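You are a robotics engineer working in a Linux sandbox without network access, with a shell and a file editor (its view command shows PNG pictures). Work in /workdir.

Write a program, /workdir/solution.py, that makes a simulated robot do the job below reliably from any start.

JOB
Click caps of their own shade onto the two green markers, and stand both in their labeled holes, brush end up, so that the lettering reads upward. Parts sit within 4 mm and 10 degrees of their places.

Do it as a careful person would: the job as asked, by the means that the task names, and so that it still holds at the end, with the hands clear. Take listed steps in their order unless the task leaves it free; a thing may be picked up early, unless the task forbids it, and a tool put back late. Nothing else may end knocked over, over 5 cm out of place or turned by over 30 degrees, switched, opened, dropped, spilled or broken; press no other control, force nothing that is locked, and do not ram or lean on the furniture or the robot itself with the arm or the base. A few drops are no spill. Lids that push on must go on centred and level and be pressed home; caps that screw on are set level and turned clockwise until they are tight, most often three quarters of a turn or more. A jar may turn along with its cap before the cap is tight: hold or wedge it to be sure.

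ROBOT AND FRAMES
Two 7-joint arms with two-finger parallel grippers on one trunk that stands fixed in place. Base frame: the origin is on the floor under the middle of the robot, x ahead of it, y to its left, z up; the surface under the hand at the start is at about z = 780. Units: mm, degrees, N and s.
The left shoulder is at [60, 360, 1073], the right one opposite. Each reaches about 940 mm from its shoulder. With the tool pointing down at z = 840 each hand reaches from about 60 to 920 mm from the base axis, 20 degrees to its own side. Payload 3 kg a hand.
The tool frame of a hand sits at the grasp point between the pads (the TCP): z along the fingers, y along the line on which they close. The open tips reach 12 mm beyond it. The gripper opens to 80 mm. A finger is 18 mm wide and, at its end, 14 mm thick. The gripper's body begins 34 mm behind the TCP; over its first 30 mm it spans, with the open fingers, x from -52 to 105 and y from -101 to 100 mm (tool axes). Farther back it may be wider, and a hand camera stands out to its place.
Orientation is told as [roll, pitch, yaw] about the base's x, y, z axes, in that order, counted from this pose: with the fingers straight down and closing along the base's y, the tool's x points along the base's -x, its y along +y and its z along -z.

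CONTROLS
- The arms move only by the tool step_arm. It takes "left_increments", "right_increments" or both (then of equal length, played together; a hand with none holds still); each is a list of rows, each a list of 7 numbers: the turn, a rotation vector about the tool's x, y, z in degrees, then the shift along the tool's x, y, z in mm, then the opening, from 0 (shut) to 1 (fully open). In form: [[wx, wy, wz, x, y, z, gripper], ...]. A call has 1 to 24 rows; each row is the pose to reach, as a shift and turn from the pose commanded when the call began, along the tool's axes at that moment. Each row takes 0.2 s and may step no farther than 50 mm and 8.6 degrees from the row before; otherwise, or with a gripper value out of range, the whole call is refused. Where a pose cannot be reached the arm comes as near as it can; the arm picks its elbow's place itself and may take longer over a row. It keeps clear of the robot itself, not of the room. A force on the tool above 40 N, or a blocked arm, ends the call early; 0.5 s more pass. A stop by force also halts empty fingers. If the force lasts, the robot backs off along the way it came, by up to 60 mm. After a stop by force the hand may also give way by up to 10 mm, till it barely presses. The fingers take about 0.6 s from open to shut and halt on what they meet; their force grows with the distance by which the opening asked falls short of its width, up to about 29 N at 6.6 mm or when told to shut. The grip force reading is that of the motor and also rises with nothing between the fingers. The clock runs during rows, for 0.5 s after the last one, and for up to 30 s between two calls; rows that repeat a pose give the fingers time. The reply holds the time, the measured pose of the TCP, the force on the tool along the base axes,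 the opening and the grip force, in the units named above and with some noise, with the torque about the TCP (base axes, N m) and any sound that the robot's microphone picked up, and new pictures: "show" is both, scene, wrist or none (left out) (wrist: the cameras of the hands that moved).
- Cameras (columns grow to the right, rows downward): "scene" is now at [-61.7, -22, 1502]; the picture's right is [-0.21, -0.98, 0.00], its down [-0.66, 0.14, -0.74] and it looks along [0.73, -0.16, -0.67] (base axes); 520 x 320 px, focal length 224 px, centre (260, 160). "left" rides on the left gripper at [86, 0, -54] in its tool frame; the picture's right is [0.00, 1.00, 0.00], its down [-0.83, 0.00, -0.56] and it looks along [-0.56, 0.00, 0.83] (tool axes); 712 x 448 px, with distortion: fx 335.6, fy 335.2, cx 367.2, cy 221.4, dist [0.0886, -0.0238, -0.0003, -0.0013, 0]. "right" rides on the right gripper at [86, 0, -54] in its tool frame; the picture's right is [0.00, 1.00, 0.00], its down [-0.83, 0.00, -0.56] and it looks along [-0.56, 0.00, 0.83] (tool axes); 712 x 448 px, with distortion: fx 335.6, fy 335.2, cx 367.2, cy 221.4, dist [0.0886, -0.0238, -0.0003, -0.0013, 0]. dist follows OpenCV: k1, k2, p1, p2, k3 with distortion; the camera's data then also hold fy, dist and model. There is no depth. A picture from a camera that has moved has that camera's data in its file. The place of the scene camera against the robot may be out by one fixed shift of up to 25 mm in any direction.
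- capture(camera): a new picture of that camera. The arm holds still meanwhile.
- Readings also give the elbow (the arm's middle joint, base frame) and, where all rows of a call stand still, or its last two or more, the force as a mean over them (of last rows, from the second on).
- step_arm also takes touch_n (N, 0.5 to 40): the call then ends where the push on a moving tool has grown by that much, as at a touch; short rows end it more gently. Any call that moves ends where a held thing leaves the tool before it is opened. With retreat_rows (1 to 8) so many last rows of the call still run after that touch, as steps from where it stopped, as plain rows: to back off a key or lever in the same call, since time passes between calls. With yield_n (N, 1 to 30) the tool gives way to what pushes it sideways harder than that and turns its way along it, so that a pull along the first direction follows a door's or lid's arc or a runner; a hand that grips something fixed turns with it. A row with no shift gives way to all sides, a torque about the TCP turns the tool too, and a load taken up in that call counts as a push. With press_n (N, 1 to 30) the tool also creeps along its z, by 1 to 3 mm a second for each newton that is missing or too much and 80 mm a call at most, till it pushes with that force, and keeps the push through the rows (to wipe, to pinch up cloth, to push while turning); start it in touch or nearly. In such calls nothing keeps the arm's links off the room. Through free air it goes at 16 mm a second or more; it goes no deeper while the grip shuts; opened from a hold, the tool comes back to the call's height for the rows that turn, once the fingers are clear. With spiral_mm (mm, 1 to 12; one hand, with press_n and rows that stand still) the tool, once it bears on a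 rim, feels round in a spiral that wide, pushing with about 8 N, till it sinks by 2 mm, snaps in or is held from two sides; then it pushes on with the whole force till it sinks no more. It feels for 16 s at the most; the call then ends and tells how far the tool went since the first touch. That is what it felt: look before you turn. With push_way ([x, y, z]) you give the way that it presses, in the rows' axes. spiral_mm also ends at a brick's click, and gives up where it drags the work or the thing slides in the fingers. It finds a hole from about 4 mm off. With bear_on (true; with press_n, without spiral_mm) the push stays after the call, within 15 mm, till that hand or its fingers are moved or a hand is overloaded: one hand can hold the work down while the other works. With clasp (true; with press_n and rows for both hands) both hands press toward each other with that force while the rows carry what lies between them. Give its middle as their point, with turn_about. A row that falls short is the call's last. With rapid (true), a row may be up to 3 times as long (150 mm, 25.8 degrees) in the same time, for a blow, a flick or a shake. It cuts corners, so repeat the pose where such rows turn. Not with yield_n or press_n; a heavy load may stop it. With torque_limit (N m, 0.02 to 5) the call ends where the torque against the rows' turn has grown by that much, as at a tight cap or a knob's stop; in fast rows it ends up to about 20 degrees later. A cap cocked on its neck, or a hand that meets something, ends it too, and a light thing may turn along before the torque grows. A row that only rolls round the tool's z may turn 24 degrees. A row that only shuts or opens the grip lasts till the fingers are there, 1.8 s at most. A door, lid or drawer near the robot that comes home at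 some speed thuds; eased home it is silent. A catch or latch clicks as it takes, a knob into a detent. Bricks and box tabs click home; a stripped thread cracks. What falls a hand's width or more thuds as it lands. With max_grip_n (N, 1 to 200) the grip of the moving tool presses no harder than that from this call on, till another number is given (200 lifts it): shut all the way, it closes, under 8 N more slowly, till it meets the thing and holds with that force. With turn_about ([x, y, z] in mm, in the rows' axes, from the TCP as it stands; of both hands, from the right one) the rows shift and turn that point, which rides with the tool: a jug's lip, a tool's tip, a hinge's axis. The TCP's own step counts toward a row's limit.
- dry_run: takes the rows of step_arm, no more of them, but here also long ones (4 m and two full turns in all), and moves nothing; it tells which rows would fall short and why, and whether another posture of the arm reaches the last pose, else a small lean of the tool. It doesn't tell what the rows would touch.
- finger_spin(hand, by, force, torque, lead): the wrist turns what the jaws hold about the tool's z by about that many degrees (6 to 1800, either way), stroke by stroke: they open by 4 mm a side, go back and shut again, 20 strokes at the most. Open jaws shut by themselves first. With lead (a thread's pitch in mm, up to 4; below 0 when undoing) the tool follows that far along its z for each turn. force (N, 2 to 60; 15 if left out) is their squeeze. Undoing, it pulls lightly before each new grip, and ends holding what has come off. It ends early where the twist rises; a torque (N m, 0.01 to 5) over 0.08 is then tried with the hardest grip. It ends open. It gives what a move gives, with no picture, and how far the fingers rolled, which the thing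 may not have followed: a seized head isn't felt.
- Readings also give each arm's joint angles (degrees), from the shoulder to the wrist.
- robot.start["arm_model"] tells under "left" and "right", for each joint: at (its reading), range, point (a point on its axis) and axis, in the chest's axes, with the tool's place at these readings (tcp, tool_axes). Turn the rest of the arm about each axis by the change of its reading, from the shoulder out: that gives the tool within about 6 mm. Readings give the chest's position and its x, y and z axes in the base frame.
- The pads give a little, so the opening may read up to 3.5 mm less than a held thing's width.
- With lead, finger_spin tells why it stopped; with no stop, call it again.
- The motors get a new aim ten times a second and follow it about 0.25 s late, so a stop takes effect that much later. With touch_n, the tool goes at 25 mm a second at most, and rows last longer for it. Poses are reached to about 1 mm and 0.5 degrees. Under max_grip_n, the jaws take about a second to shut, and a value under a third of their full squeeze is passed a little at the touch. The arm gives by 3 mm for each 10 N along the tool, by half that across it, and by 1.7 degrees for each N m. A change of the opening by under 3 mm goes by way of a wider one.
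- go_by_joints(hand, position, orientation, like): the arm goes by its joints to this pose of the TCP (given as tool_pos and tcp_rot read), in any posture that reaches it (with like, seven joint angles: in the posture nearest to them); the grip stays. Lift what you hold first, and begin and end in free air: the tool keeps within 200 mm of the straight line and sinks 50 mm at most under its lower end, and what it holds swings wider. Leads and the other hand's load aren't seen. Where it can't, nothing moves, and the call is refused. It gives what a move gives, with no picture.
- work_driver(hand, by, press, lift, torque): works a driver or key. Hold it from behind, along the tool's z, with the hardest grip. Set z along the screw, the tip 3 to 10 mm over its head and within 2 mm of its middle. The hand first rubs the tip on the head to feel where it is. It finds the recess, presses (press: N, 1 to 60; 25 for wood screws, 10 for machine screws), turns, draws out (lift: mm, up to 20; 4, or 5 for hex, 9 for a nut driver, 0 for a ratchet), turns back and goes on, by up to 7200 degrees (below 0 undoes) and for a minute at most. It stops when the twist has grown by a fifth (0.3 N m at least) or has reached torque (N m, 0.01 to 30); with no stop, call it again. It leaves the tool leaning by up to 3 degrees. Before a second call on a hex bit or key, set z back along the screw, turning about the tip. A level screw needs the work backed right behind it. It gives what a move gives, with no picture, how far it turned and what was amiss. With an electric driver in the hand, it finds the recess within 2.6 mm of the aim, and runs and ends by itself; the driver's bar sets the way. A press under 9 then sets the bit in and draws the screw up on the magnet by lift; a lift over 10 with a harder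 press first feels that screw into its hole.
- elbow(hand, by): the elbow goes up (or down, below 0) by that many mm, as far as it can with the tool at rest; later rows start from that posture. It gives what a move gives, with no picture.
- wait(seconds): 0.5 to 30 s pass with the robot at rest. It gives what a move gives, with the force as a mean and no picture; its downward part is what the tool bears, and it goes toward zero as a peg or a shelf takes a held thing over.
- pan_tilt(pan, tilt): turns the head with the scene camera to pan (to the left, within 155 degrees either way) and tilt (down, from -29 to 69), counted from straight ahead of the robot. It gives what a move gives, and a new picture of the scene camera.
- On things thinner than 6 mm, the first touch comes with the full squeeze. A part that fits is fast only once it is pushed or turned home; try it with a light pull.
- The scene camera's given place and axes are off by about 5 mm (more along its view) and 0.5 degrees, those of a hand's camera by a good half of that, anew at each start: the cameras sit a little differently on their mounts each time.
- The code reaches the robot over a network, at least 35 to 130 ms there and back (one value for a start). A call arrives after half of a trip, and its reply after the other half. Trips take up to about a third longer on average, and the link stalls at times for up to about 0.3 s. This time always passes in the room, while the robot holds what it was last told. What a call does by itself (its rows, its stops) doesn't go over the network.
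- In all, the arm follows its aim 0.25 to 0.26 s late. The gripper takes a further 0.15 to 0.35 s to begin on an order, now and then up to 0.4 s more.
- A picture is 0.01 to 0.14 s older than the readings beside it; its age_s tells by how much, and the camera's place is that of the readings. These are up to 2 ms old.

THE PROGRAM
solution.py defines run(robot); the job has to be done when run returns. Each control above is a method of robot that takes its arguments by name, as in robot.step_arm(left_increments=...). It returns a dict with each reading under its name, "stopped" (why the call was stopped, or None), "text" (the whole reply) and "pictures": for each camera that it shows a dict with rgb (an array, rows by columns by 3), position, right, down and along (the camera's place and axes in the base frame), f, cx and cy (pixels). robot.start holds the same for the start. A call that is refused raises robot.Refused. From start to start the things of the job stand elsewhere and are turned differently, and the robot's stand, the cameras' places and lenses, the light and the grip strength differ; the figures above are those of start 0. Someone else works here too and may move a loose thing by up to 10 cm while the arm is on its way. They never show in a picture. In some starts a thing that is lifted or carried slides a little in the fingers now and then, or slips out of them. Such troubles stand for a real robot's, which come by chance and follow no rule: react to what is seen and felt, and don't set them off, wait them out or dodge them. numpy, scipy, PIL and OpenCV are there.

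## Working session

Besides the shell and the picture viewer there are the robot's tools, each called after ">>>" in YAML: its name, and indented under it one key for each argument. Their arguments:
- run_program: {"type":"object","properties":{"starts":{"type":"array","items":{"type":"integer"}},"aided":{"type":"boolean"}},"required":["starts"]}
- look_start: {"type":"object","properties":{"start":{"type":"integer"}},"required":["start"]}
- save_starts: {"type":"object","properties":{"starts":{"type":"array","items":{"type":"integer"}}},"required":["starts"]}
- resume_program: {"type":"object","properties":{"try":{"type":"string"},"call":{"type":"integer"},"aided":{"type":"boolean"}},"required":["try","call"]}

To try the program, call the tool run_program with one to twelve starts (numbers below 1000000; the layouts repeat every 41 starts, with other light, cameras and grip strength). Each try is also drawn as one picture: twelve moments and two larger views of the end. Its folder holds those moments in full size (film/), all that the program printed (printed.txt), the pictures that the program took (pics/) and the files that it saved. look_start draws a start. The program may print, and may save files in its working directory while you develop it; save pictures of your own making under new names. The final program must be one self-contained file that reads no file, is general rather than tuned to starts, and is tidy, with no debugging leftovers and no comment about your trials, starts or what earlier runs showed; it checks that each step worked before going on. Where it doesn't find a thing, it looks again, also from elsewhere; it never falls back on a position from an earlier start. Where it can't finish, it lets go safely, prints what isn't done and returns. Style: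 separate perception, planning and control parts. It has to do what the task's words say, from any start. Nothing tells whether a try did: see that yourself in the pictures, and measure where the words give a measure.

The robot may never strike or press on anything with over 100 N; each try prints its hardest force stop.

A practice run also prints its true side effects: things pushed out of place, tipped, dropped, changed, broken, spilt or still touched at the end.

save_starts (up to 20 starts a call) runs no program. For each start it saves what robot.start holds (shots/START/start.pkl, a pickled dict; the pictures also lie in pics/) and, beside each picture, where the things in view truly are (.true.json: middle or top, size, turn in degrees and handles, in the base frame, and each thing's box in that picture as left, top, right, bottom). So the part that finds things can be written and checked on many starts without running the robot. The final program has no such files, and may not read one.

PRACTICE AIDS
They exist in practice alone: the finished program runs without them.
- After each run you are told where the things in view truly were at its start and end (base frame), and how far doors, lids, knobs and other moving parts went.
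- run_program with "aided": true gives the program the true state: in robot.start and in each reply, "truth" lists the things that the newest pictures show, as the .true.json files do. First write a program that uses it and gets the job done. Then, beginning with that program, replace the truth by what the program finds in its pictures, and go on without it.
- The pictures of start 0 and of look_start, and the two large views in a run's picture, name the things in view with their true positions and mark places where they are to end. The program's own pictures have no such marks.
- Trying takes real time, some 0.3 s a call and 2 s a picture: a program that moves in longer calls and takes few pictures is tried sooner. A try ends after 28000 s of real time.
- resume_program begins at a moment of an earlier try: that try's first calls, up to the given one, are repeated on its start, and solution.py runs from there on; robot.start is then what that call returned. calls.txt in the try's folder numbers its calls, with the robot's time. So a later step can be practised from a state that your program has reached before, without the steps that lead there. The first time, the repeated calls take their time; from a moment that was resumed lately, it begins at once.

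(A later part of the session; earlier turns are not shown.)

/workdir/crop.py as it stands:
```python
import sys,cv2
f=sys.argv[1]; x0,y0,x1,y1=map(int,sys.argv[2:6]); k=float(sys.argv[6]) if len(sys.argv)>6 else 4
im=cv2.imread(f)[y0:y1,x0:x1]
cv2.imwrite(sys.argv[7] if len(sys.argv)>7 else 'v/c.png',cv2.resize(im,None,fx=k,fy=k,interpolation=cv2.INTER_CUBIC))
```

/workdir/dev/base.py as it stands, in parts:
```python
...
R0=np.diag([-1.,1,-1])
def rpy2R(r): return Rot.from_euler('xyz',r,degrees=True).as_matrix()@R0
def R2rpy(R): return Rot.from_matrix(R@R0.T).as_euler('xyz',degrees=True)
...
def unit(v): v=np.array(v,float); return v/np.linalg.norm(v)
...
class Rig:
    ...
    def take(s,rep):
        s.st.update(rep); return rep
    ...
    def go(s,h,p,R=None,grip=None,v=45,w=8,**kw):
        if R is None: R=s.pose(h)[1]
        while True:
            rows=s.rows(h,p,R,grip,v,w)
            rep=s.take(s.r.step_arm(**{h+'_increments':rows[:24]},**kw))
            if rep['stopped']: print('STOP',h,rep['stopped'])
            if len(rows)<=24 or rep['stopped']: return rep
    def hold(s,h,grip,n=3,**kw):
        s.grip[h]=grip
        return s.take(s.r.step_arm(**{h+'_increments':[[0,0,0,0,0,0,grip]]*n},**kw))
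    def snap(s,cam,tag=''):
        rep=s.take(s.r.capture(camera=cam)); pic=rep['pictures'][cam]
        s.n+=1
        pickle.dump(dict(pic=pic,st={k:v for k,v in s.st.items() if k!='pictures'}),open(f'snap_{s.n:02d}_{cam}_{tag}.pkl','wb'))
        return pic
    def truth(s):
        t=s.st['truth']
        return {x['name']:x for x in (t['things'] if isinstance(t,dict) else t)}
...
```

```bash
cd /workdir; ls -R runs/004_start1 | head -60; cut -c1-400 runs/004_start1/printed.txt | head -70; cat runs/004_start1/calls.txt | head -8 | cut -c1-300
```

```text
runs/004_start1:
calls.txt
film
film.png
pics
printed.txt
snap_01_left_stand.pkl
snap_02_left_dark.pkl
snap_03_left_dbc.pkl
snap_04_left_lbc.pkl
snap_05_left_lfc.pkl
snap_06_left_lbc2.pkl
snap_07_left_lfc2.pkl
snap_08_right_light.pkl
solution.py

runs/004_start1/film:
00_0s.png
01_6s.png
02_6s.png
03_12s.png
04_12s.png
05_18s.png
06_18s.png
07_23s.png
08_23s.png
09_29s.png
10_29s.png
11_34s.png

runs/004_start1/pics:
000_left.json
000_left.png
000_right.json
000_right.png
000_scene.json
000_scene.png
004_left.json
004_left.png
009_left.json
009_left.png
013_left.json
013_left.png
018_left.json
018_left.png
023_left.json
023_left.png
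027_left.json
027_left.png
032_left.json
032_left.png
038_right.json
038_right.png
dict_keys(['light green marker', 'dark green marker', 'light green brush tip cap', 'light green fine tip cap', 'dark green brush tip cap', 'wooden marker stand', 'spray button', 'stamp scrubber', 'grid paper pad', 'square punch lever', 'turtle card strip', 'white card panel', 'dark green fine tip cap', 'stamp cleaner spray', 'turtle stamp case lid', 'square punch'])
stand [601.08381469 262.         863.14138027] [601.8, 262.3, 863.4] [-0.2, 34.0, -0.1] [4.7, 35.9, 4.4, 96.4, 2.6, 81.4, 7.9]
clock: 3.7
left_tool_pos: [601.8, 262.3, 863.4]
left_tcp_rot: [-0.2, 34.0, -0.1]
left_contact_force: [-0.3, -1.0, 0.1]
left_torque: [0.03, -0.02, -0.01]
left_grip_width: 80.2
left_grasp_force: 0.1
left_joint angles: [4.7, 35.9, 4.4, 96.4, 2.6, 81.4, 7.9]
left_elbow: [313.4, 330.8, 1281.6]
right_tool_pos: [654.6, -213.4, 1072.1]
right_tcp_rot: [0.0, 0.0, 0.0]
right_contact_force: [0.0, -0.4, -0.1]
right_torque: [0.0, 0.01, 0.01]
right_grip_width: 80.1
right_grasp_force: 0.0
right_joint angles: [9.6, 11.1, 4.6, 104.0, -1.0, 64.9, 14.5]
right_elbow: [197.9, -326.7, 1365.0]
left joints allow a turn about the tool's z of: [250.0, -120.0]
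chest position: [-0.2, 0.0, 1073.1]
chest axes: [[1.0, 0.0, 0.0001], [0.0, 1.0, 0.0001], [-0.0001, -0.0001, 1.0]]
head pan, tilt: [4.4, 44.7]
dict_keys(['stopped', 'text', 'clock', 'left_tool_pos', 'left_tcp_rot', 'left_contact_force', 'left_torque', 'left_grip_width', 'left_grasp_force', 'left_joint angles', 'left_elbow', 'right_tool_pos', 'right_tcp_rot', 'right_contact_force', 'right_torque', 'right_grip_width', 'right_grasp_force', 'right_joint angles', 'right_elbow', "left joints allow a turn about the tool's z of", 'chest position
dark [682.32962721 130.70809265 823.39138027] [684.0, 132.5, 825.1] [-0.3, 34.1, -30.1] [17.8, 66.0, 7.7, 48.3, -10.8, 100.0, -5.5]
dbc [549.29082973 152.         850.76537736] [548.5, 151.5, 851.4] [0.2, 0.1, 0.0] [15.6, 18.4, 7.2, 131.1, -4.8, 30.9, 26.5]
lbc [675.58019345  49.45776574 819.14138031] [669.2, 53.8, 879.9] [0.2, 32.6, -28.9] [24.7, 73.0, 8.6, 27.2, -8.7, 112.7, -0.3]
lfc [784.58019345 153.45776574 819.14138031] [669.5, 57.8, 897.5] [0.2, 32.6, -28.9] [25.8, 70.2, 3.3, 29.4, -4.2, 113.0, -1.6]
lbc2 [640.17926717  70.21364229 845.85273361] [639.6, 70.3, 847.2] [0.0, -9.7, 50.2] [44.3, 34.9, -17.3, 106.6, 0.3, 38.1, 80.1]
lfc2 [749.17926717 174.21364229 845.85273361] [748.8, 175.1, 845.6] [0.0, -9.9, 50.0] [30.7, 44.3, -16.9, 90.5, 3.7, 42.8, 66.2]
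taken
[{'name': 'light green marker', 'centre': [586.0, -204.0, 790.0], 'size': [13.0, 13.0, 118.0], 'yaw': 166.0, 'tilt': 90, 'foot_top_z': [783.0, 797.0]}, {'name': 'dark green marker', 'centre': [663.0, 141.0, 786.0], 'size': [13.0, 13.0, 118.0], 'yaw': -123.0, 'tilt': 90, 'foot_top_z': [780.0, 793.0]}, {'name': 'light green fine tip cap', 'centre': [749.0, 174.0, 787.0], 'size': [14.0, 13.0, 35.0], 
1 1.3 s step_arm
2 2.9 s step_arm
3 3.7 s step_arm
4 3.8 s capture
5 4.6 s step_arm
6 6.2 s step_arm
7 7.2 s step_arm
8 7.3 s capture
```

View /workdir/runs/004_start1/film.png

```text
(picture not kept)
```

```bash
cd /workdir; cat > mont.py <<'E'
import sys,cv2,numpy as np
out=sys.argv[1]; cols=int(sys.argv[2]); fs=sys.argv[3:]
ims=[cv2.imread(f) for f in fs]
h=max(i.shape[0] for i in ims); w=max(i.shape[1] for i in ims)
rows=-(-len(ims)//cols)
M=np.zeros((rows*h,cols*w,3),np.uint8)
for k,(i,f) in enumerate(zip(ims,fs)):
    r,c=divmod(k,cols); M[r*h:r*h+i.shape[0],c*w:c*w+i.shape[1]]=i
    cv2.putText(M,f.split('/')[-1][:-4],(c*w+4,r*h+14),0,0.5,(0,255,255),1)
cv2.imwrite(out,M)
E
P=runs/004_start1/pics; python3 mont.py v/a.png 2 $P/004_left.png $P/009_left.png $P/013_left.png $P/027_left.png $P/032_left.png $P/038_right.png; python3 crop.py $P/038_right.png 190 140 640 320 3 v/b.png
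```

```text
(no output)
```

View /workdir/v/a.png

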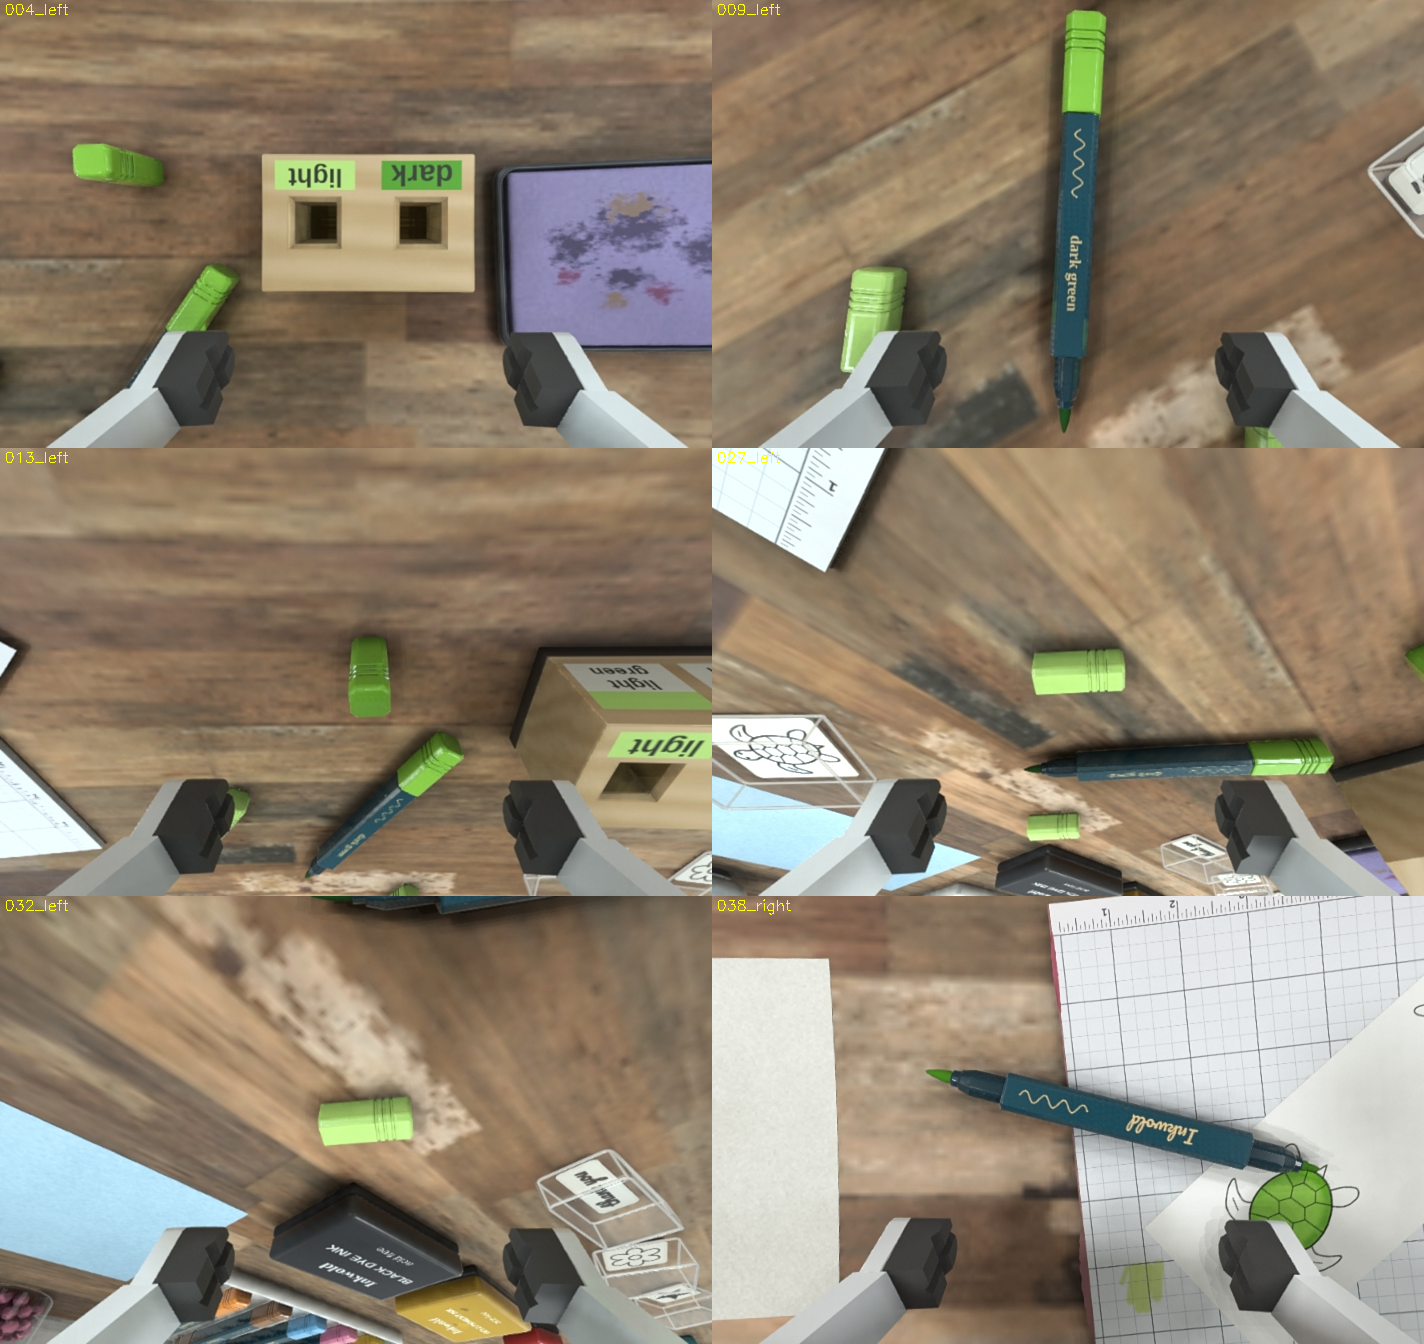

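View /workdir/v/b.png

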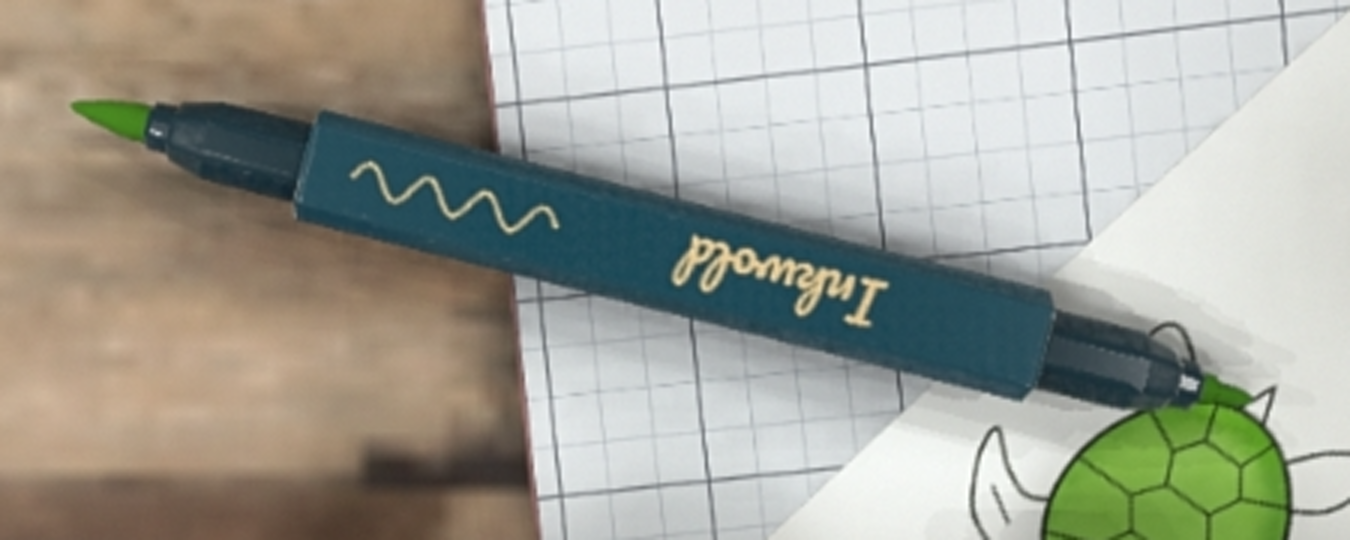

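```bash
cd /workdir; cat > dev/cam.py <<'E'
import numpy as np, cv2, pickle
class Cam:
    def __init__(s,pic):
        s.rgb=np.asarray(pic['rgb']); s.p=np.array(pic['position'],float)
        A=np.array([pic['right'],pic['down'],pic['along']],float).T
        u,_,vt=np.linalg.svd(A); s.R=u@vt
        s.K=np.array([[pic['f'],0,pic['cx']],[0,pic.get('fy',pic['f']),pic['cy']],[0,0,1.]])
        s.d=np.array(pic.get('dist',np.zeros(5)),float)
    def proj(s,P):
        Q=(np.asarray(P,float)-s.p)@s.R
        x=Q[...,0]/Q[...,2]; y=Q[...,1]/Q[...,2]; r=x*x+y*y; k1,k2,p1,p2,k3=s.d
        g=1+r*(k1+r*(k2+r*k3))
        return np.stack([(x*g+2*p1*x*y+p2*(r+2*x*x))*s.K[0,0]+s.K[0,2],(y*g+p1*(r+2*y*y)+2*p2*x*y)*s.K[1,1]+s.K[1,2]],-1)
    def ray(s,uv):
        n=cv2.undistortPoints(np.array(uv,float).reshape(-1,1,2),s.K,s.d).reshape(-1,2)
        return np.c_[n,np.ones(len(n))]@s.R.T
    def onz(s,uv,z):
        r=s.ray(uv); return s.p+r*((z-s.p[2])/r[:,2])[:,None]
    def rect(s,o,ex,ey,hx,hy,k):
        xs=np.arange(-hx,hx,1/k); ys=np.arange(-hy,hy,1/k)
        P=np.array(o)+xs[None,:,None]*np.array(ex)+ys[:,None,None]*np.array(ey)
        uv=s.proj(P).astype(np.float32)
        return cv2.remap(s.rgb,uv[...,0],uv[...,1],cv2.INTER_CUBIC)
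def load(f):
    d=pickle.load(open(f,'rb')); return Cam(d['pic']),d['st']
def grid(im,hx,hy,k,step=5):
    im=im.copy()
    for x in range(-int(hx)//step*step,int(hx)+1,step):
        c=int((x+hx)*k); cv2.line(im,(c,0),(c,8 if x%10 else 16),(255,255,0),1)
        if x%10==0: cv2.putText(im,str(x),(c-10,28),0,0.4,(255,255,0),1)
    for y in range(-int(hy)//step*step,int(hy)+1,step):
        c=int((y+hy)*k); cv2.line(im,(0,c),(8 if y%10 else 16,c),(255,255,0),1)
        if y%10==0: cv2.putText(im,str(y),(18,c+4),0,0.4,(255,255,0),1)
    return im
def save(f,im): cv2.imwrite(f,np.ascontiguousarray(im[...,::-1]))
E
cat > m1.py <<'E'
import sys; sys.path.insert(0,'dev')
from cam import *
import glob
def ax(a): a=np.radians(a); return np.array([np.cos(a),np.sin(a),0]),np.array([np.sin(a),-np.cos(a),0])
G=lambda n:load(glob.glob(f'runs/004_start1/snap_{n:02d}*')[0])[0]
ims=[]
c=G(8); ex,ey=ax(166+90); ims.append(grid(c.rect([586,-204,793],ex,ey,100,15,7),100,15,7))
c=G(2); ex,ey=ax(-123+90); ims.append(grid(c.rect([663,141,790],ex,ey,100,15,7),100,15,7))
row=[]
for n,o,y in[(6,[640,70,790],54+90),(7,[749,174,790],57+90)]:
    c=G(n); ex,ey=ax(y); row.append(grid(c.rect(o,ex,ey,25,15,14),25,15,14))
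ims.append(np.hstack(row))
c=G(1); ex,ey=ax(-90); ims.append(grid(c.rect([560,262,826],ex,ey,100,32,7),100,32,7))
save('v/a.png',np.vstack(ims))
E
python3 m1.py
```

```text
(no output)
```

View /workdir/v/a.png

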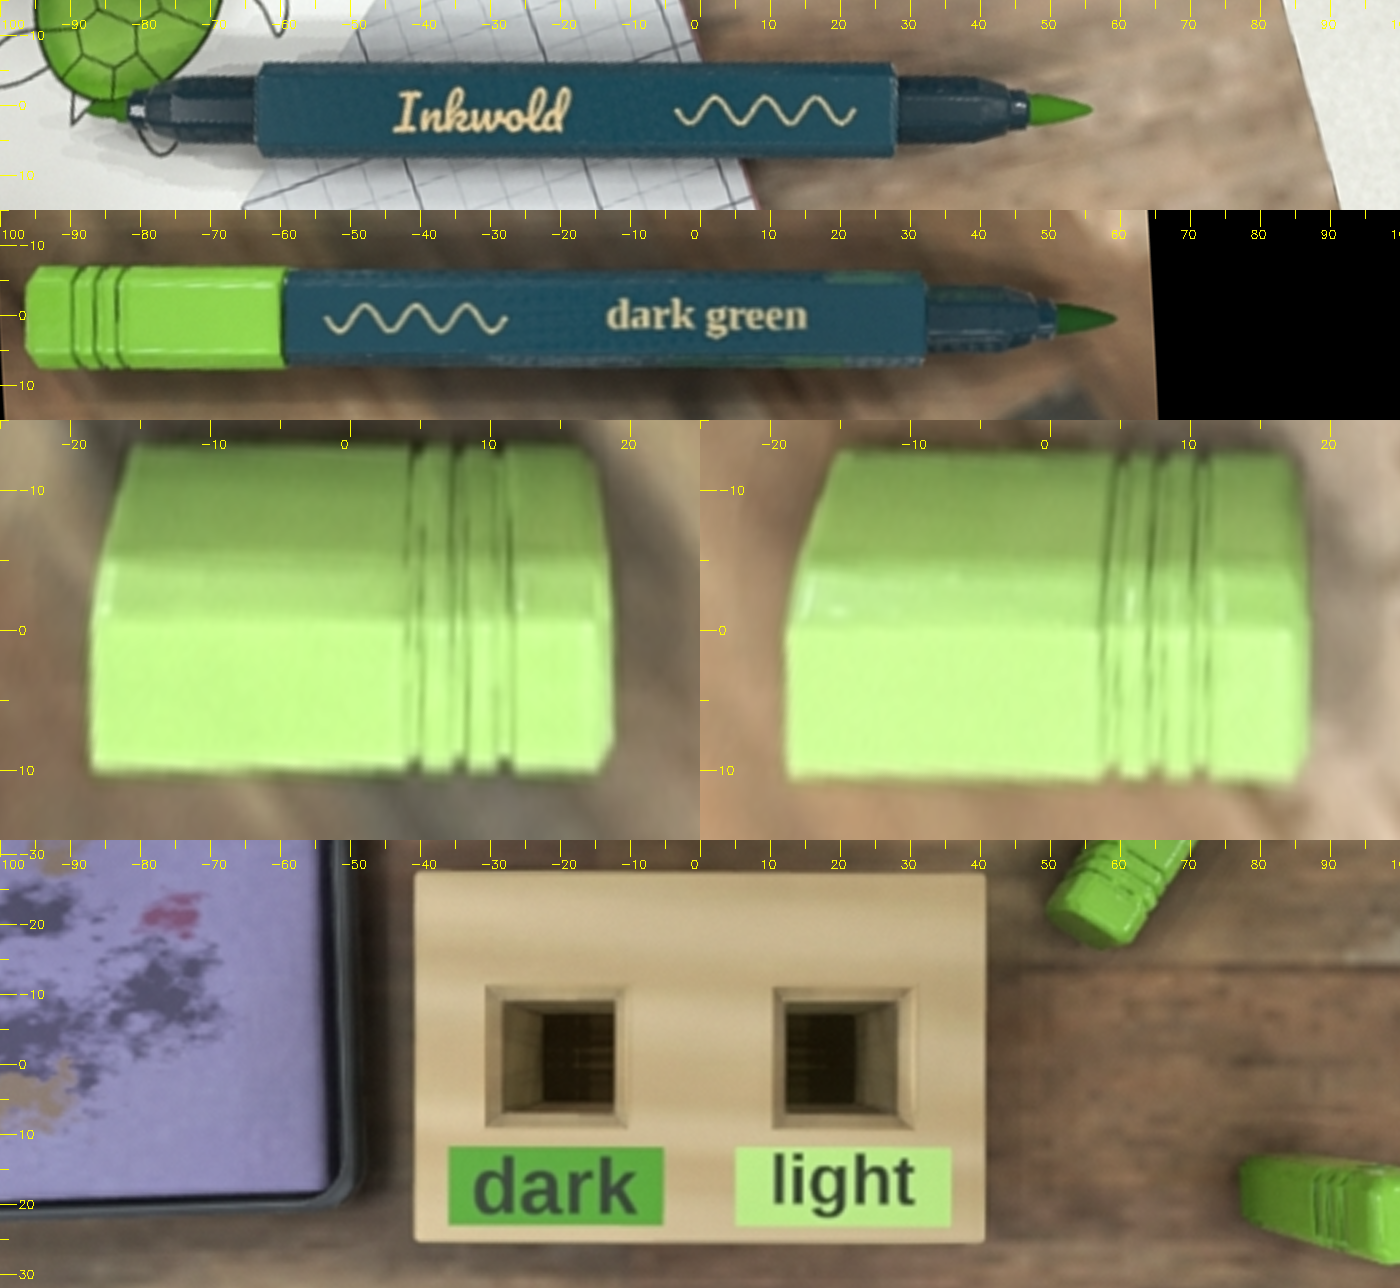

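```bash
cd /workdir; cat > m2.py <<'E'
import sys; sys.path.insert(0,'dev')
from cam import *
from base import *
import glob
np.set_printoptions(precision=2,suppress=True,linewidth=200)
for f in sorted(glob.glob('runs/004_start1/snap*')):
    c,st=load(f); h=f.split('_')[3]
    p=np.array(st[h+'_tool_pos']);R=rpy2R(st[h+'_tcp_rot'])
    print(h,R.T@(c.p-p),Rot.from_matrix(R.T@c.R).as_euler('xyz',degrees=True))
for s in range(8):
    st=pickle.load(open(f'shots/{s}/start.pkl','rb'))
    for h in('left','right'):
        c=Cam(st['pictures'][h]); p=np.array(st[h+'_tool_pos']);R=rpy2R(st[h+'_tcp_rot'])
        print(s,h,R.T@(c.p-p),Rot.from_matrix(R.T@c.R).as_euler('xyz',degrees=True),c.K[[0,1,0,1],[0,1,2,2]],c.d*100,c.rgb.shape, np.array(st['arm_model'][h]['tcp'])+st['chest position']-p, st['arm_model'][h]['point'][0])
E
python3 m2.py
cat > dev/kin.py <<'E'
import numpy as np
from scipy.spatial.transform import Rotation as Rot
def _rot(a,t):
    K=np.array([[0,-a[2],a[1]],[a[2],0,-a[0]],[-a[1],a[0],0]])
    return np.eye(3)+np.sin(t)*K+(1-np.cos(t))*K@K
class Kin:
    def __init__(s,st,h):
        m=st['arm_model'][h]; C=np.array(st['chest axes']).T; o=np.array(st['chest position'])
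        s.q0=np.array(m['at']); s.lim=np.array(m['range']); s.pt=np.array(m['point'])@C.T+o; s.ax=np.array(m['axis'])@C.T
        s.ax/=np.linalg.norm(s.ax,axis=1)[:,None]
        s.p=C@np.array(m['tcp'])+o; s.R=C@np.array(m['tool_axes']).T
    def fk(s,q):
        R=np.eye(3); t=np.zeros(3); A=[];P=[]
        for a,p,d in zip(s.ax,s.pt,np.radians(np.array(q)-s.q0)):
            A.append(R@a);P.append(R@p+t)
            Q=_rot(a,d); t=t+R@(p-Q@p); R=R@Q
        return R@s.p+t,R@s.R,np.array(A),np.array(P)
    def ik(s,p,R,q,it=60):
        q=np.array(q,float); mid=s.lim.mean(1); half=(s.lim[:,1]-s.lim[:,0])/2
        for i in range(it):
            a,B,A,P=s.fk(q)
            e=np.r_[(p-a)/300,Rot.from_matrix(R@B.T).as_rotvec()]
            J=np.vstack([np.cross(A,a-P).T/300,A.T])
            Ji=J.T@np.linalg.inv(J@J.T+1e-3*np.eye(6))
            u=(q-mid)/half
            d=Ji@e+(np.eye(7)-Ji@J)@(-0.3*u**3)*(i<it-10)
            d*=min(1,0.4/(np.abs(d).max()+1e-9))
            q=np.clip(q+np.degrees(d),s.lim[:,0]+1,s.lim[:,1]-1)
        a,B,A,P=s.fk(q)
        err=np.linalg.norm(p-a)+5*np.degrees(Rot.from_matrix(R@B.T).magnitude())
        return q,err,np.minimum(q-s.lim[:,0],s.lim[:,1]-q).min(),P[3]
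E
cat > m3.py <<'E'
import sys; sys.path.insert(0,'dev')
from kin import *
from base import *
np.set_printoptions(precision=0,suppress=True,linewidth=200)
st=pickle.load(open('shots/1/start.pkl','rb'))
def fr(x,z): x=unit(x);z=unit(z); return np.c_[x,np.cross(z,x),z]
for h,sg in(('left',1),('right',-1)):
    k=Kin(st,h)
    for nm,R in [('cam up',fr([0,0,1],[0,-sg,0])),('cam back',fr([-1,0,0],[0,-sg,0])),('cam fwd',fr([1,0,0],[0,-sg,0])),('cam down',fr([0,0,-1],[0,-sg,0])),
       ('45 back',fr([-1,0,0],[0,-sg,-1])),('45 fwd',fr([1,0,0],[0,-sg,-1])),('fwd camup',fr([0,0,1],[1,0,0]))]:
        for p in([450,0,950],[600,0,950]):
            q,e,m,el=k.ik(np.array(p,float),R,k.q0)
            print(h,nm,p,q,round(e,1),round(m),el)
E
python3 m3.py
```

```text
left [ 86.33  -0.06 -53.59] [-34.17  -0.06  90.13]
left [ 85.73  -0.76 -53.3 ] [-34.15   0.02  90.06]
left [ 86.69  -0.31 -53.55] [-34.14   0.04  90.12]
left [ 86.16  -0.39 -53.27] [-34.16  -0.03  90.05]
left [ 86.23  -0.65 -54.06] [-34.13   0.    90.06]
left [ 87.17   0.19 -53.35] [-34.21   0.01  90.1 ]
left [ 86.97  -0.   -53.65] [-34.16   0.    90.05]
right [ 86.13  -0.3  -55.33] [-34.18   0.05  90.04]
0 left [ 86.1   0.7 -53.5] [-34.18  -0.    90.07] [335.6 335.2 367.2 221.4] [ 8.86 -2.38 -0.03 -0.13  0.  ] (448, 712, 3) [ 0.1 -0.2 -0.3] [60.0, 360.0, 0.0]
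0 right [ 86.9  -0.1 -55.2] [-34.16   0.    90.08] [335.6 335.2 367.2 221.4] [ 8.86 -2.38 -0.03 -0.13  0.  ] (448, 712, 3) [-0.1 -0.3 -0.2] [60.0, -360.0, 0.0]
1 left [ 86.6  -0.6 -53.9] [-34.15  -0.01  90.09] [335.6 335.2 367.2 221.4] [ 8.86 -2.38 -0.03 -0.13  0.  ] (448, 712, 3) [-0.2  0.2  0.1] [60.0, 360.0, 0.0]
1 right [ 85.8  -0.3 -55.2] [-34.17  -0.02  90.08] [335.6 335.2 367.2 221.4] [ 8.86 -2.38 -0.03 -0.13  0.  ] (448, 712, 3) [-0.2  0.1  0.2] [60.0, -360.0, 0.0]
2 left [ 85.9   0.4 -54. ] [-34.17   0.02  90.02] [335.6 335.2 367.2 221.4] [ 8.86 -2.38 -0.03 -0.13  0.  ] (448, 712, 3) [-0.1  0.1  0. ] [60.0, 360.0, 0.0]
2 right [ 86.4  -0.1 -54.8] [-34.19   0.05  90.03] [335.6 335.2 367.2 221.4] [ 8.86 -2.38 -0.03 -0.13  0.  ] (448, 712, 3) [0. 0. 0.] [60.0, -360.0, 0.0]
3 left [ 86.5   0.3 -54.1] [-34.31  -0.03  90.02] [335.6 335.2 367.2 221.4] [ 8.86 -2.38 -0.03 -0.13  0.  ] (448, 712, 3) [0.  0.2 0.1] [60.0, 360.0, 0.0]
3 right [ 86.8  -0.2 -54.8] [-34.29  -0.05  90.02] [335.6 335.2 367.2 221.4] [ 8.86 -2.38 -0.03 -0.13  0.  ] (448, 712, 3) [-0.2  0.3  0.3] [60.0, -360.0, 0.0]
4 left [ 86.2   0.6 -53.9] [-34.25   0.01  90.04] [335.6 335.2 367.2 221.4] [ 8.86 -2.38 -0.03 -0.13  0.  ] (448, 712, 3) [-0.3  0.2  0.1] [60.0, 360.0, 0.0]
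4 right [ 86.7   0.1 -55. ] [-34.25   0.02  90.04] [335.6 335.2 367.2 221.4] [ 8.86 -2.38 -0.03 -0.13  0.  ] (448, 712, 3) [-0.2  0.2  0.1] [60.0, -360.0, 0.0]
5 left [ 85.9   0.5 -54.1] [-34.24  -0.04  90.04] [335.6 335.2 367.2 221.4] [ 8.86 -2.38 -0.03 -0.13  0.  ] (448, 712, 3) [0.1 0.2 0.1] [60.0, 360.0, 0.0]
5 right [ 87.3   0.2 -54.5] [-34.25  -0.04  90.03] [335.6 335.2 367.2 221.4] [ 8.86 -2.38 -0.03 -0.13  0.  ] (448, 712, 3) [0.  0.3 0.2] [60.0, -360.0, 0.0]
6 left [ 85.9  -0.8 -53.8] [-34.18   0.03  90.03] [335.6 335.2 367.2 221.4] [ 8.86 -2.38 -0.03 -0.13  0.  ] (448, 712, 3) [-0.4  0.3  0. ] [60.0, 360.0, 0.0]
6 right [ 85.9   0.5 -55. ] [-34.17   0.01  90.  ] [335.6 335.2 367.2 221.4] [ 8.86 -2.38 -0.03 -0.13  0.  ] (448, 712, 3) [-0.1  0.4 -0.1] [60.0, -360.0, 0.0]
7 left [ 85.8   0.7 -53.5] [-34.19  -0.03  90.  ] [335.6 335.2 367.2 221.4] [ 8.86 -2.38 -0.03 -0.13  0.  ] (448, 712, 3) [ 0.   0.  -0.2] [60.0, 360.0, 0.0]
7 right [ 86.4   0.4 -54.7] [-34.18  -0.02  89.99] [335.6 335.2 367.2 221.4] [ 8.86 -2.38 -0.03 -0.13  0.  ] (448, 712, 3) [-0.   0.  -0.2] [60.0, -360.0, 0.0]
left cam up [450, 0, 950] [ -3.  18.  26. 141. 108.  75.  19.] 0.0 33 [ 229.  332. 1351.]
left cam up [600, 0, 950] [-14.  37.  35. 114.  92.  65.  30.] 0.0 60 [ 310.  372. 1283.]
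left cam back [450, 0, 950] [ 17.  16.   6. 141. 111.  80. -69.] 0.0 33 [ 216.  303. 1354.]
left cam back [600, 0, 950] [ -5.  34.  25. 115.  96.  70. -59.] 0.0 59 [ 302.  346. 1292.]
left cam fwd [450, 0, 950] [ -40.   81.   58.  123. -113.  -32.  -79.] 4.8 1 [ 348.  513. 1079.]
left cam fwd [600, 0, 950] [ -24.   86.   61.   77. -142.  -32.  -37.] 141.5 1 [ 379.  425. 1054.]
left cam down [450, 0, 950] [ 122.  -89.  -98.  144.   52.    6. -148.] 0.0 10 [ 298.  583. 1067.]
left cam down [600, 0, 950] [  20.   32.   -3.  115.  106.   82. -147.] 0.0 58 [ 283.  283. 1299.]
left 45 back [450, 0, 950] [ 30.   3.   8. 139.  81.  34. -32.] 0.0 35 [ 141.  300. 1384.]
left 45 back [600, 0, 950] [ 15.  22.  14. 115.  63.  39. -22.] 0.0 59 [ 239.  292. 1338.]
left 45 fwd [450, 0, 950] [ 128.  -61. -101.  141.  -63.   17. -110.] 0.0 33 [ 298.  537. 1210.]
left 45 fwd [600, 0, 950] [  32.   21.   -5.  114.   69.   44. -205.] 0.0 4 [ 225.  265. 1338.]
left fwd camup [450, 0, 950] [  43.   15.   18.  144. -119.   83.  -21.] 0.0 30 [ 159.  234. 1358.]
left fwd camup [600, 0, 950] [  53.   25.   -9.  126. -130.   67.  -20.] 0.0 34 [ 195.  201. 1325.]
right cam up [450, 0, 950] [-11.  19.  35. 141. 107.  72.  18.] 0.0 33 [ 234. -347. 1349.]
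right cam up [600, 0, 950] [-17.  39.  39. 114.  90.  62.  30.] 0.0 60 [ 313. -385. 1278.]
right cam back [450, 0, 950] [ -6.  18.  29. 141. 108.  74. -71.] 0.0 33 [ 230. -337. 1351.]
right cam back [600, 0, 950] [-18.  39.  40. 114.  90.  62. -60.] 0.0 60 [ 313. -387. 1277.]
right cam fwd [450, 0, 950] [-23.  23.  46. 141. 104.  67. 107.] 0.0 12 [ 245. -374. 1342.]
right cam fwd [600, 0, 950] [-18.  39.  40. 114.  90.  62. 118.] 11.5 1 [ 313. -387. 1277.]
right cam down [450, 0, 950] [  17.   16.    6.  141.  111.   80. -159.] 0.0 33 [ 216. -303. 1354.]
right cam down [600, 0, 950] [ -12.   37.   33.  114.   93.   66. -150.] 0.0 59 [ 308. -367. 1285.]
right 45 back [450, 0, 950] [ 20.   4.  19. 139.  81.  33. -32.] 0.0 35 [ 143. -302. 1384.]
right 45 back [600, 0, 950] [  6.  23.  23. 115.  59.  37. -20.] 0.0 59 [ 246. -306. 1336.]
right 45 fwd [450, 0, 950] [ 36.   3.   2. 139.  81.  34. 118.] 151.1 1 [ 140. -298. 1384.]
right 45 fwd [600, 0, 950] [ 70.  30. -49. 113.  84.  59. 118.] 168.6 1 [ 189. -189. 1320.]
right fwd camup [450, 0, 950] [-32.  98.  71. 150. 161. 119. -87.] 0.2 1 [ 363. -459. 1002.]
right fwd camup [600, 0, 950] [-36.  98.  77. 131. 163.  96. -86.] 25.8 1 [ 358. -477. 1010.]
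```

```bash
cd /workdir; cat > dev/e2.py <<'E'
def fr(x,z): x=unit(x);z=unit(z); return np.c_[x,np.cross(z,x),z]
def dirv(a): a=np.radians(a); return np.array([np.cos(a),np.sin(a),0])
def short(g,h): s=g.st; print(h,s['clock'],s[h+'_tool_pos'],s[h+'_tcp_rot'],'F',s[h+'_contact_force'],'T',s[h+'_torque'],'w',s[h+'_grip_width'],s[h+'_grasp_force'],s['stopped'])
def run(robot):
    g=Rig(robot); T=g.truth()
    C=lambda n:np.array(T[n]['centre'])
    m=T['light green marker']; d=dirv(m['yaw']+90); p=C('light green marker')-14*d; p[2]=797.5
    R=fr(d,[0,0,-1])
    g.go('right',p+[0,0,80],R,grip=0.45); g.go('right',p+[0,0,15],R); g.snap('right','pre'); g.go('right',p,R,touch_n=4); short(g,'right')
    g.hold('right',0,5); short(g,'right'); g.snap('right','held0')
    g.go('right',p+[0,0,100],R); short(g,'right');g.snap('right','held1')
    m=T['light green brush tip cap']; d=dirv(m['yaw']-90); p=C('light green brush tip cap')-6*d; p[2]=793.5
    R=fr(d,[0,0,-1])
    g.go('left',p+[0,0,80],R,grip=0.45); g.go('left',p+[0,0,15],R); g.snap('left','pre'); g.go('left',p-[0,0,5],R,touch_n=4); short(g,'left')
    print(g.st['text'])
    g.go('left',p,R); short(g,'left')
    g.hold('left',0,5); short(g,'left'); g.snap('left','held0')
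    g.go('left',p+[0,0,100],R); short(g,'left');g.snap('left','held1')
    g.go('left',[550,200,1050],R0); g.go('right',[550,-200,1000],R0)
    RA=fr([0,0,1],[0,1,0]); RB=fr([0,0,-1],[0,-1,0])
    print(robot.go_by_joints(hand='right',position=[550,-100,950],orientation=list(R2rpy(RA)),like=[-17,35,39,120,95,62,30])['text'])
    g.take(robot.go_by_joints(hand='left',position=[550,100,1060],orientation=list(R2rpy(RB)),like=[20,25,-3,120,106,82,-147])); print(g.st['text'])
    g.snap('left','far');g.snap('right','far');g.snap('scene','far')
    g.go('right',[550,-6,950],RA); g.go('left',[550,6,1060],RB); g.go('right',[550,-6,950],RA); g.go('left',[550,6,1060],RB); short(g,'left'); short(g,'right')
    g.snap('left','near');g.snap('right','near');g.snap('scene','near')
    print(robot.dry_run(left_increments=g.rows('left',[550,6,1010],RB,v=5))['text'])
E
cat dev/base.py dev/e2.py > solution.py
```

```text
(no output)
```

>>> run_program:
  starts: [1]
  aided: true

```text
start 1: the program ran to its end; ended at 39 s after 32 calls; force stops 0; side effects: marker light is still touched; picture: runs/005_start1/film.png
truly, at the start (base frame, mm): light green marker middle [586.0, -204.0, 790.0], turned 166.0 degrees; dark green marker middle [663.0, 141.0, 786.0], turned -123.0 degrees; light green brush tip cap middle [640.0, 70.0, 787.0], turned 54.0 degrees; light green fine tip cap middle [749.0, 174.0, 787.0], turned 57.0 degrees; dark green brush tip cap middle [536.0, 152.0, 797.0], turned -87.0 degrees; wooden marker stand middle [560.0, 262.0, 803.0], turned -90.0 degrees; spray button middle [580.0, 525.0, 892.0], slid to -0.0 (shut 0.0, open 6.0); stamp scrubber middle [575.0, 390.0, 786.0], turned -88.0 degrees; grid paper pad middle [592.0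, -114.0, 782.0], turned -83.0 degrees; square punch lever middle [804.0, -350.0, 833.0], turned to -0.0 degrees (shut 0.0, open 20.0); turtle card strip middle [582.0, -82.0, 784.0]; white card panel middle [598.0, -345.0, 780.0]; dark green fine tip cap middle [598.0, 182.0, 787.0], turned 57.0 degrees; stamp cleaner spray middle [580.0, 525.0, 830.0], turned -90.0 degrees; turtle stamp case lid middle [839.0, -129.0, 794.0], turned to -0.0 degrees (shut 0.0, open 178.0); square punch middle [805.0, -350.0, 803.0], turned -90.0 degrees
truly, at the end (base frame, mm): light green marker middle [550.0, 2.0, 964.0], turned 0.0 degrees; dark green marker middle [663.0, 141.0, 786.0], turned -123.0 degrees; light green brush tip cap middle [640.0, 70.0, 787.0], turned 54.0 degrees; light green fine tip cap middle [749.0, 174.0, 787.0], turned 57.0 degrees; dark green brush tip cap middle [536.0, 152.0, 797.0], turned -87.0 degrees; turtle card strip middle [582.0, -82.0, 784.0]; grid paper pad middle [592.0, -114.0, 782.0], turned -83.0 degrees; dark green fine tip cap middle [598.0, 182.0, 787.0], turned 57.0 degrees; turtle stamp middle [794.0, 21.0, 789.0], turned -40.0 degrees; wooden marker stand middle [560.0, 262.0, 803.0], turned -90.0 degrees; turtle stamp case lid middle [839.0, -129.0, 794.0], turned to -0.0 degrees (shut 0.0, open 178.0); thanks stamp middle [695.0, 285.0, 789.0], turned -82.0 degrees; white card panel middle [598.0, -345.0, 780.0]; black ink pad lid middle [815.0, 255.0, 794.0], turned -86.0 degrees; black ink pad middle [815.0, 255.0, 787.0], turned -86.0 degrees; blue card blank middle [922.0, 85.0, 780.0]
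truly, parts that move: spray button slides from 0 (shut) to 6 (open) mm: -0 at the start, -0 to -0 on the way, -0 at the end; square punch lever turns from 0 (shut) to 20 (open) degrees: -0 at the start, -0 to -0 on the way, -0 at the end; turtle stamp case lid turns from 0 (shut) to 178 (open) degrees: -0 at the start, -0 to -0 on the way, -0 at the end
joint angles: [3.7, 15.6, 13.8, 126.8, -5.3, 37.9, -54.9]
right_elbow: [220.7, -330.4, 1356.4]
left joints allow a turn about the tool's z of: [320.0, 0.0]
chest position: [-0.1, 0.1, 1073.1]
chest axes: [[1.0, 0.0, 0.0], [0.0, 1.0, 0.0], [0.0, 0.0, 1.0]]
head pan, tilt: [4.4, 44.7]
left 17.0 [624.1, 90.8, 883.0] [0.1, 0.0, 134.0] F [0.5, -0.3, 0.4] T [-0.03, 0.01, 0.03] w 36.0 0.0 None
left 19.0 [624.2, 90.3, 883.0] [0.1, 0.0, 134.0] F [-0.2, -0.2, 0.2] T [0.04, -0.02, 0.02] w 0.0 33.4 None
left 19.9 [624.2, 90.4, 883.0] [0.1, 0.0, 134.0] F [-0.3, 0.8, 0.6] T [0.0, -0.01, -0.02] w 0.0 32.8 None
clock: 29.5
left_tool_pos: [551.1, 201.8, 1048.7]
left_tcp_rot: [-0.2, -0.3, 0.3]
left_contact_force: [0.5, 0.4, 0.6]
left_torque: [0.02, 0.01, -0.01]
left_grip_width: 0.0
left_grasp_force: 33.7
left_joint angles: [100.4, 64.3, -104.6, 121.7, 61.1, 87.8, -23.9]
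left_elbow: [88.6, 73.9, 1230.9]
right_tool_pos: [549.4, -100.4, 950.5]
right_tcp_rot: [35.8, 89.9, -54.0]
right_contact_force: [0.0, -0.1, -0.1]
right_torque: [-0.01, -0.01, -0.01]
right_grip_width: 12.1
right_grasp_force: 43.0
right_joint angles: [-28.4, 28.7, 37.0, 128.9, 86.5, 72.8, 27.3]
right_elbow: [264.7, -414.8, 1317.6]
chest position: [-0.1, 0.0, 1073.1]
chest axes: [[1.0, 0.0, 0.0], [0.0, 1.0, 0.0], [0.0, 0.0, 1.0]]
head pan, tilt: [4.4, 44.7]
clock: 34.2
left_tool_pos: [550.6, 100.7, 1060.0]
left_tcp_rot: [74.1, -89.7, -164.3]
left_contact_force: [0.1, -0.4, -0.8]
left_torque: [-0.01, 0.0, 0.03]
left_grip_width: 0.0
left_grasp_force: 33.5
left_joint angles: [19.3, 9.2, -12.8, 131.6, 96.2, 87.4, -140.8]
left_elbow: [188.2, 332.1, 1371.2]
right_tool_pos: [549.8, -100.2, 950.3]
right_tcp_rot: [43.5, 89.8, -46.3]
right_contact_force: [-0.2, 0.5, 0.0]
right_torque: [-0.04, 0.01, -0.01]
right_grip_width: 12.1
right_grasp_force: 42.9
right_joint angles: [-28.4, 28.8, 37.0, 128.8, 86.4, 72.7, 27.2]
right_elbow: [266.0, -415.7, 1319.3]
chest position: [-0.1, 0.1, 1073.1]
chest axes: [[1.0, 0.0, 0.0], [0.0, 1.0, 0.0], [0.0, 0.0, 1.0]]
head pan, tilt: [4.4, 44.7]
left 38.4 [549.5, 5.5, 1060.2] [82.9, -89.8, -172.7] F [0.1, -0.3, -0.6] T [-0.02, -0.04, -0.01] w 0.0 33.1 None
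right 38.4 [549.7, -5.3, 950.6] [-105.1, 89.9, 165.1] F [-0.2, 0.3, 0.5] T [0.01, 0.02, -0.01] w 12.1 43.0 None
every row is in reach
```

```bash
cd /workdir; P=runs/005_start1/pics; head -12 runs/005_start1/printed.txt; ls $P | grep png | tr '\n' ' '; python3 mont.py v/a.png 2 $(ls $P/*.png | grep -v 000_ | sed -n '1p;2p;7p;8p;10p;11p')
```

```text
right 4.9 [589.1, -190.5, 797.2] [0.0, 0.1, 76.0] F [-0.8, 0.3, 0.0] T [-0.01, -0.01, -0.01] w 36.0 0.0 None
right 6.8 [589.3, -191.0, 797.3] [0.0, 0.1, 76.0] F [0.1, 0.9, -0.2] T [-0.03, -0.01, 0.01] w 12.1 43.3 None
right 8.2 [586.2, -192.8, 898.4] [0.0, -0.4, 76.1] F [0.4, 0.6, -0.3] T [0.02, 0.02, -0.01] w 12.1 42.6 None
left 16.2 [623.8, 91.1, 884.4] [0.1, 0.0, 134.0] F [1.5, -0.4, -0.6] T [0.03, 0.05, 0.02] w 36.0 0.1 None
clock: 16.2
left_tool_pos: [623.8, 91.1, 884.4]
left_tcp_rot: [0.1, 0.0, 134.0]
left_contact_force: [1.5, -0.4, -0.6]
left_torque: [0.03, 0.05, 0.02]
left_grip_width: 36.0
left_grasp_force: 0.1
left_joint angles: [89.1, 90.5, -92.5, 104.5, 89.9, 92.6, 118.6]
000_left.png 000_right.png 000_scene.png 003_right.png 007_right.png 009_right.png 013_left.png 018_left.png 020_left.png 027_left.png 028_right.png 029_scene.png 034_left.png 035_right.png 036_scene.png 
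```

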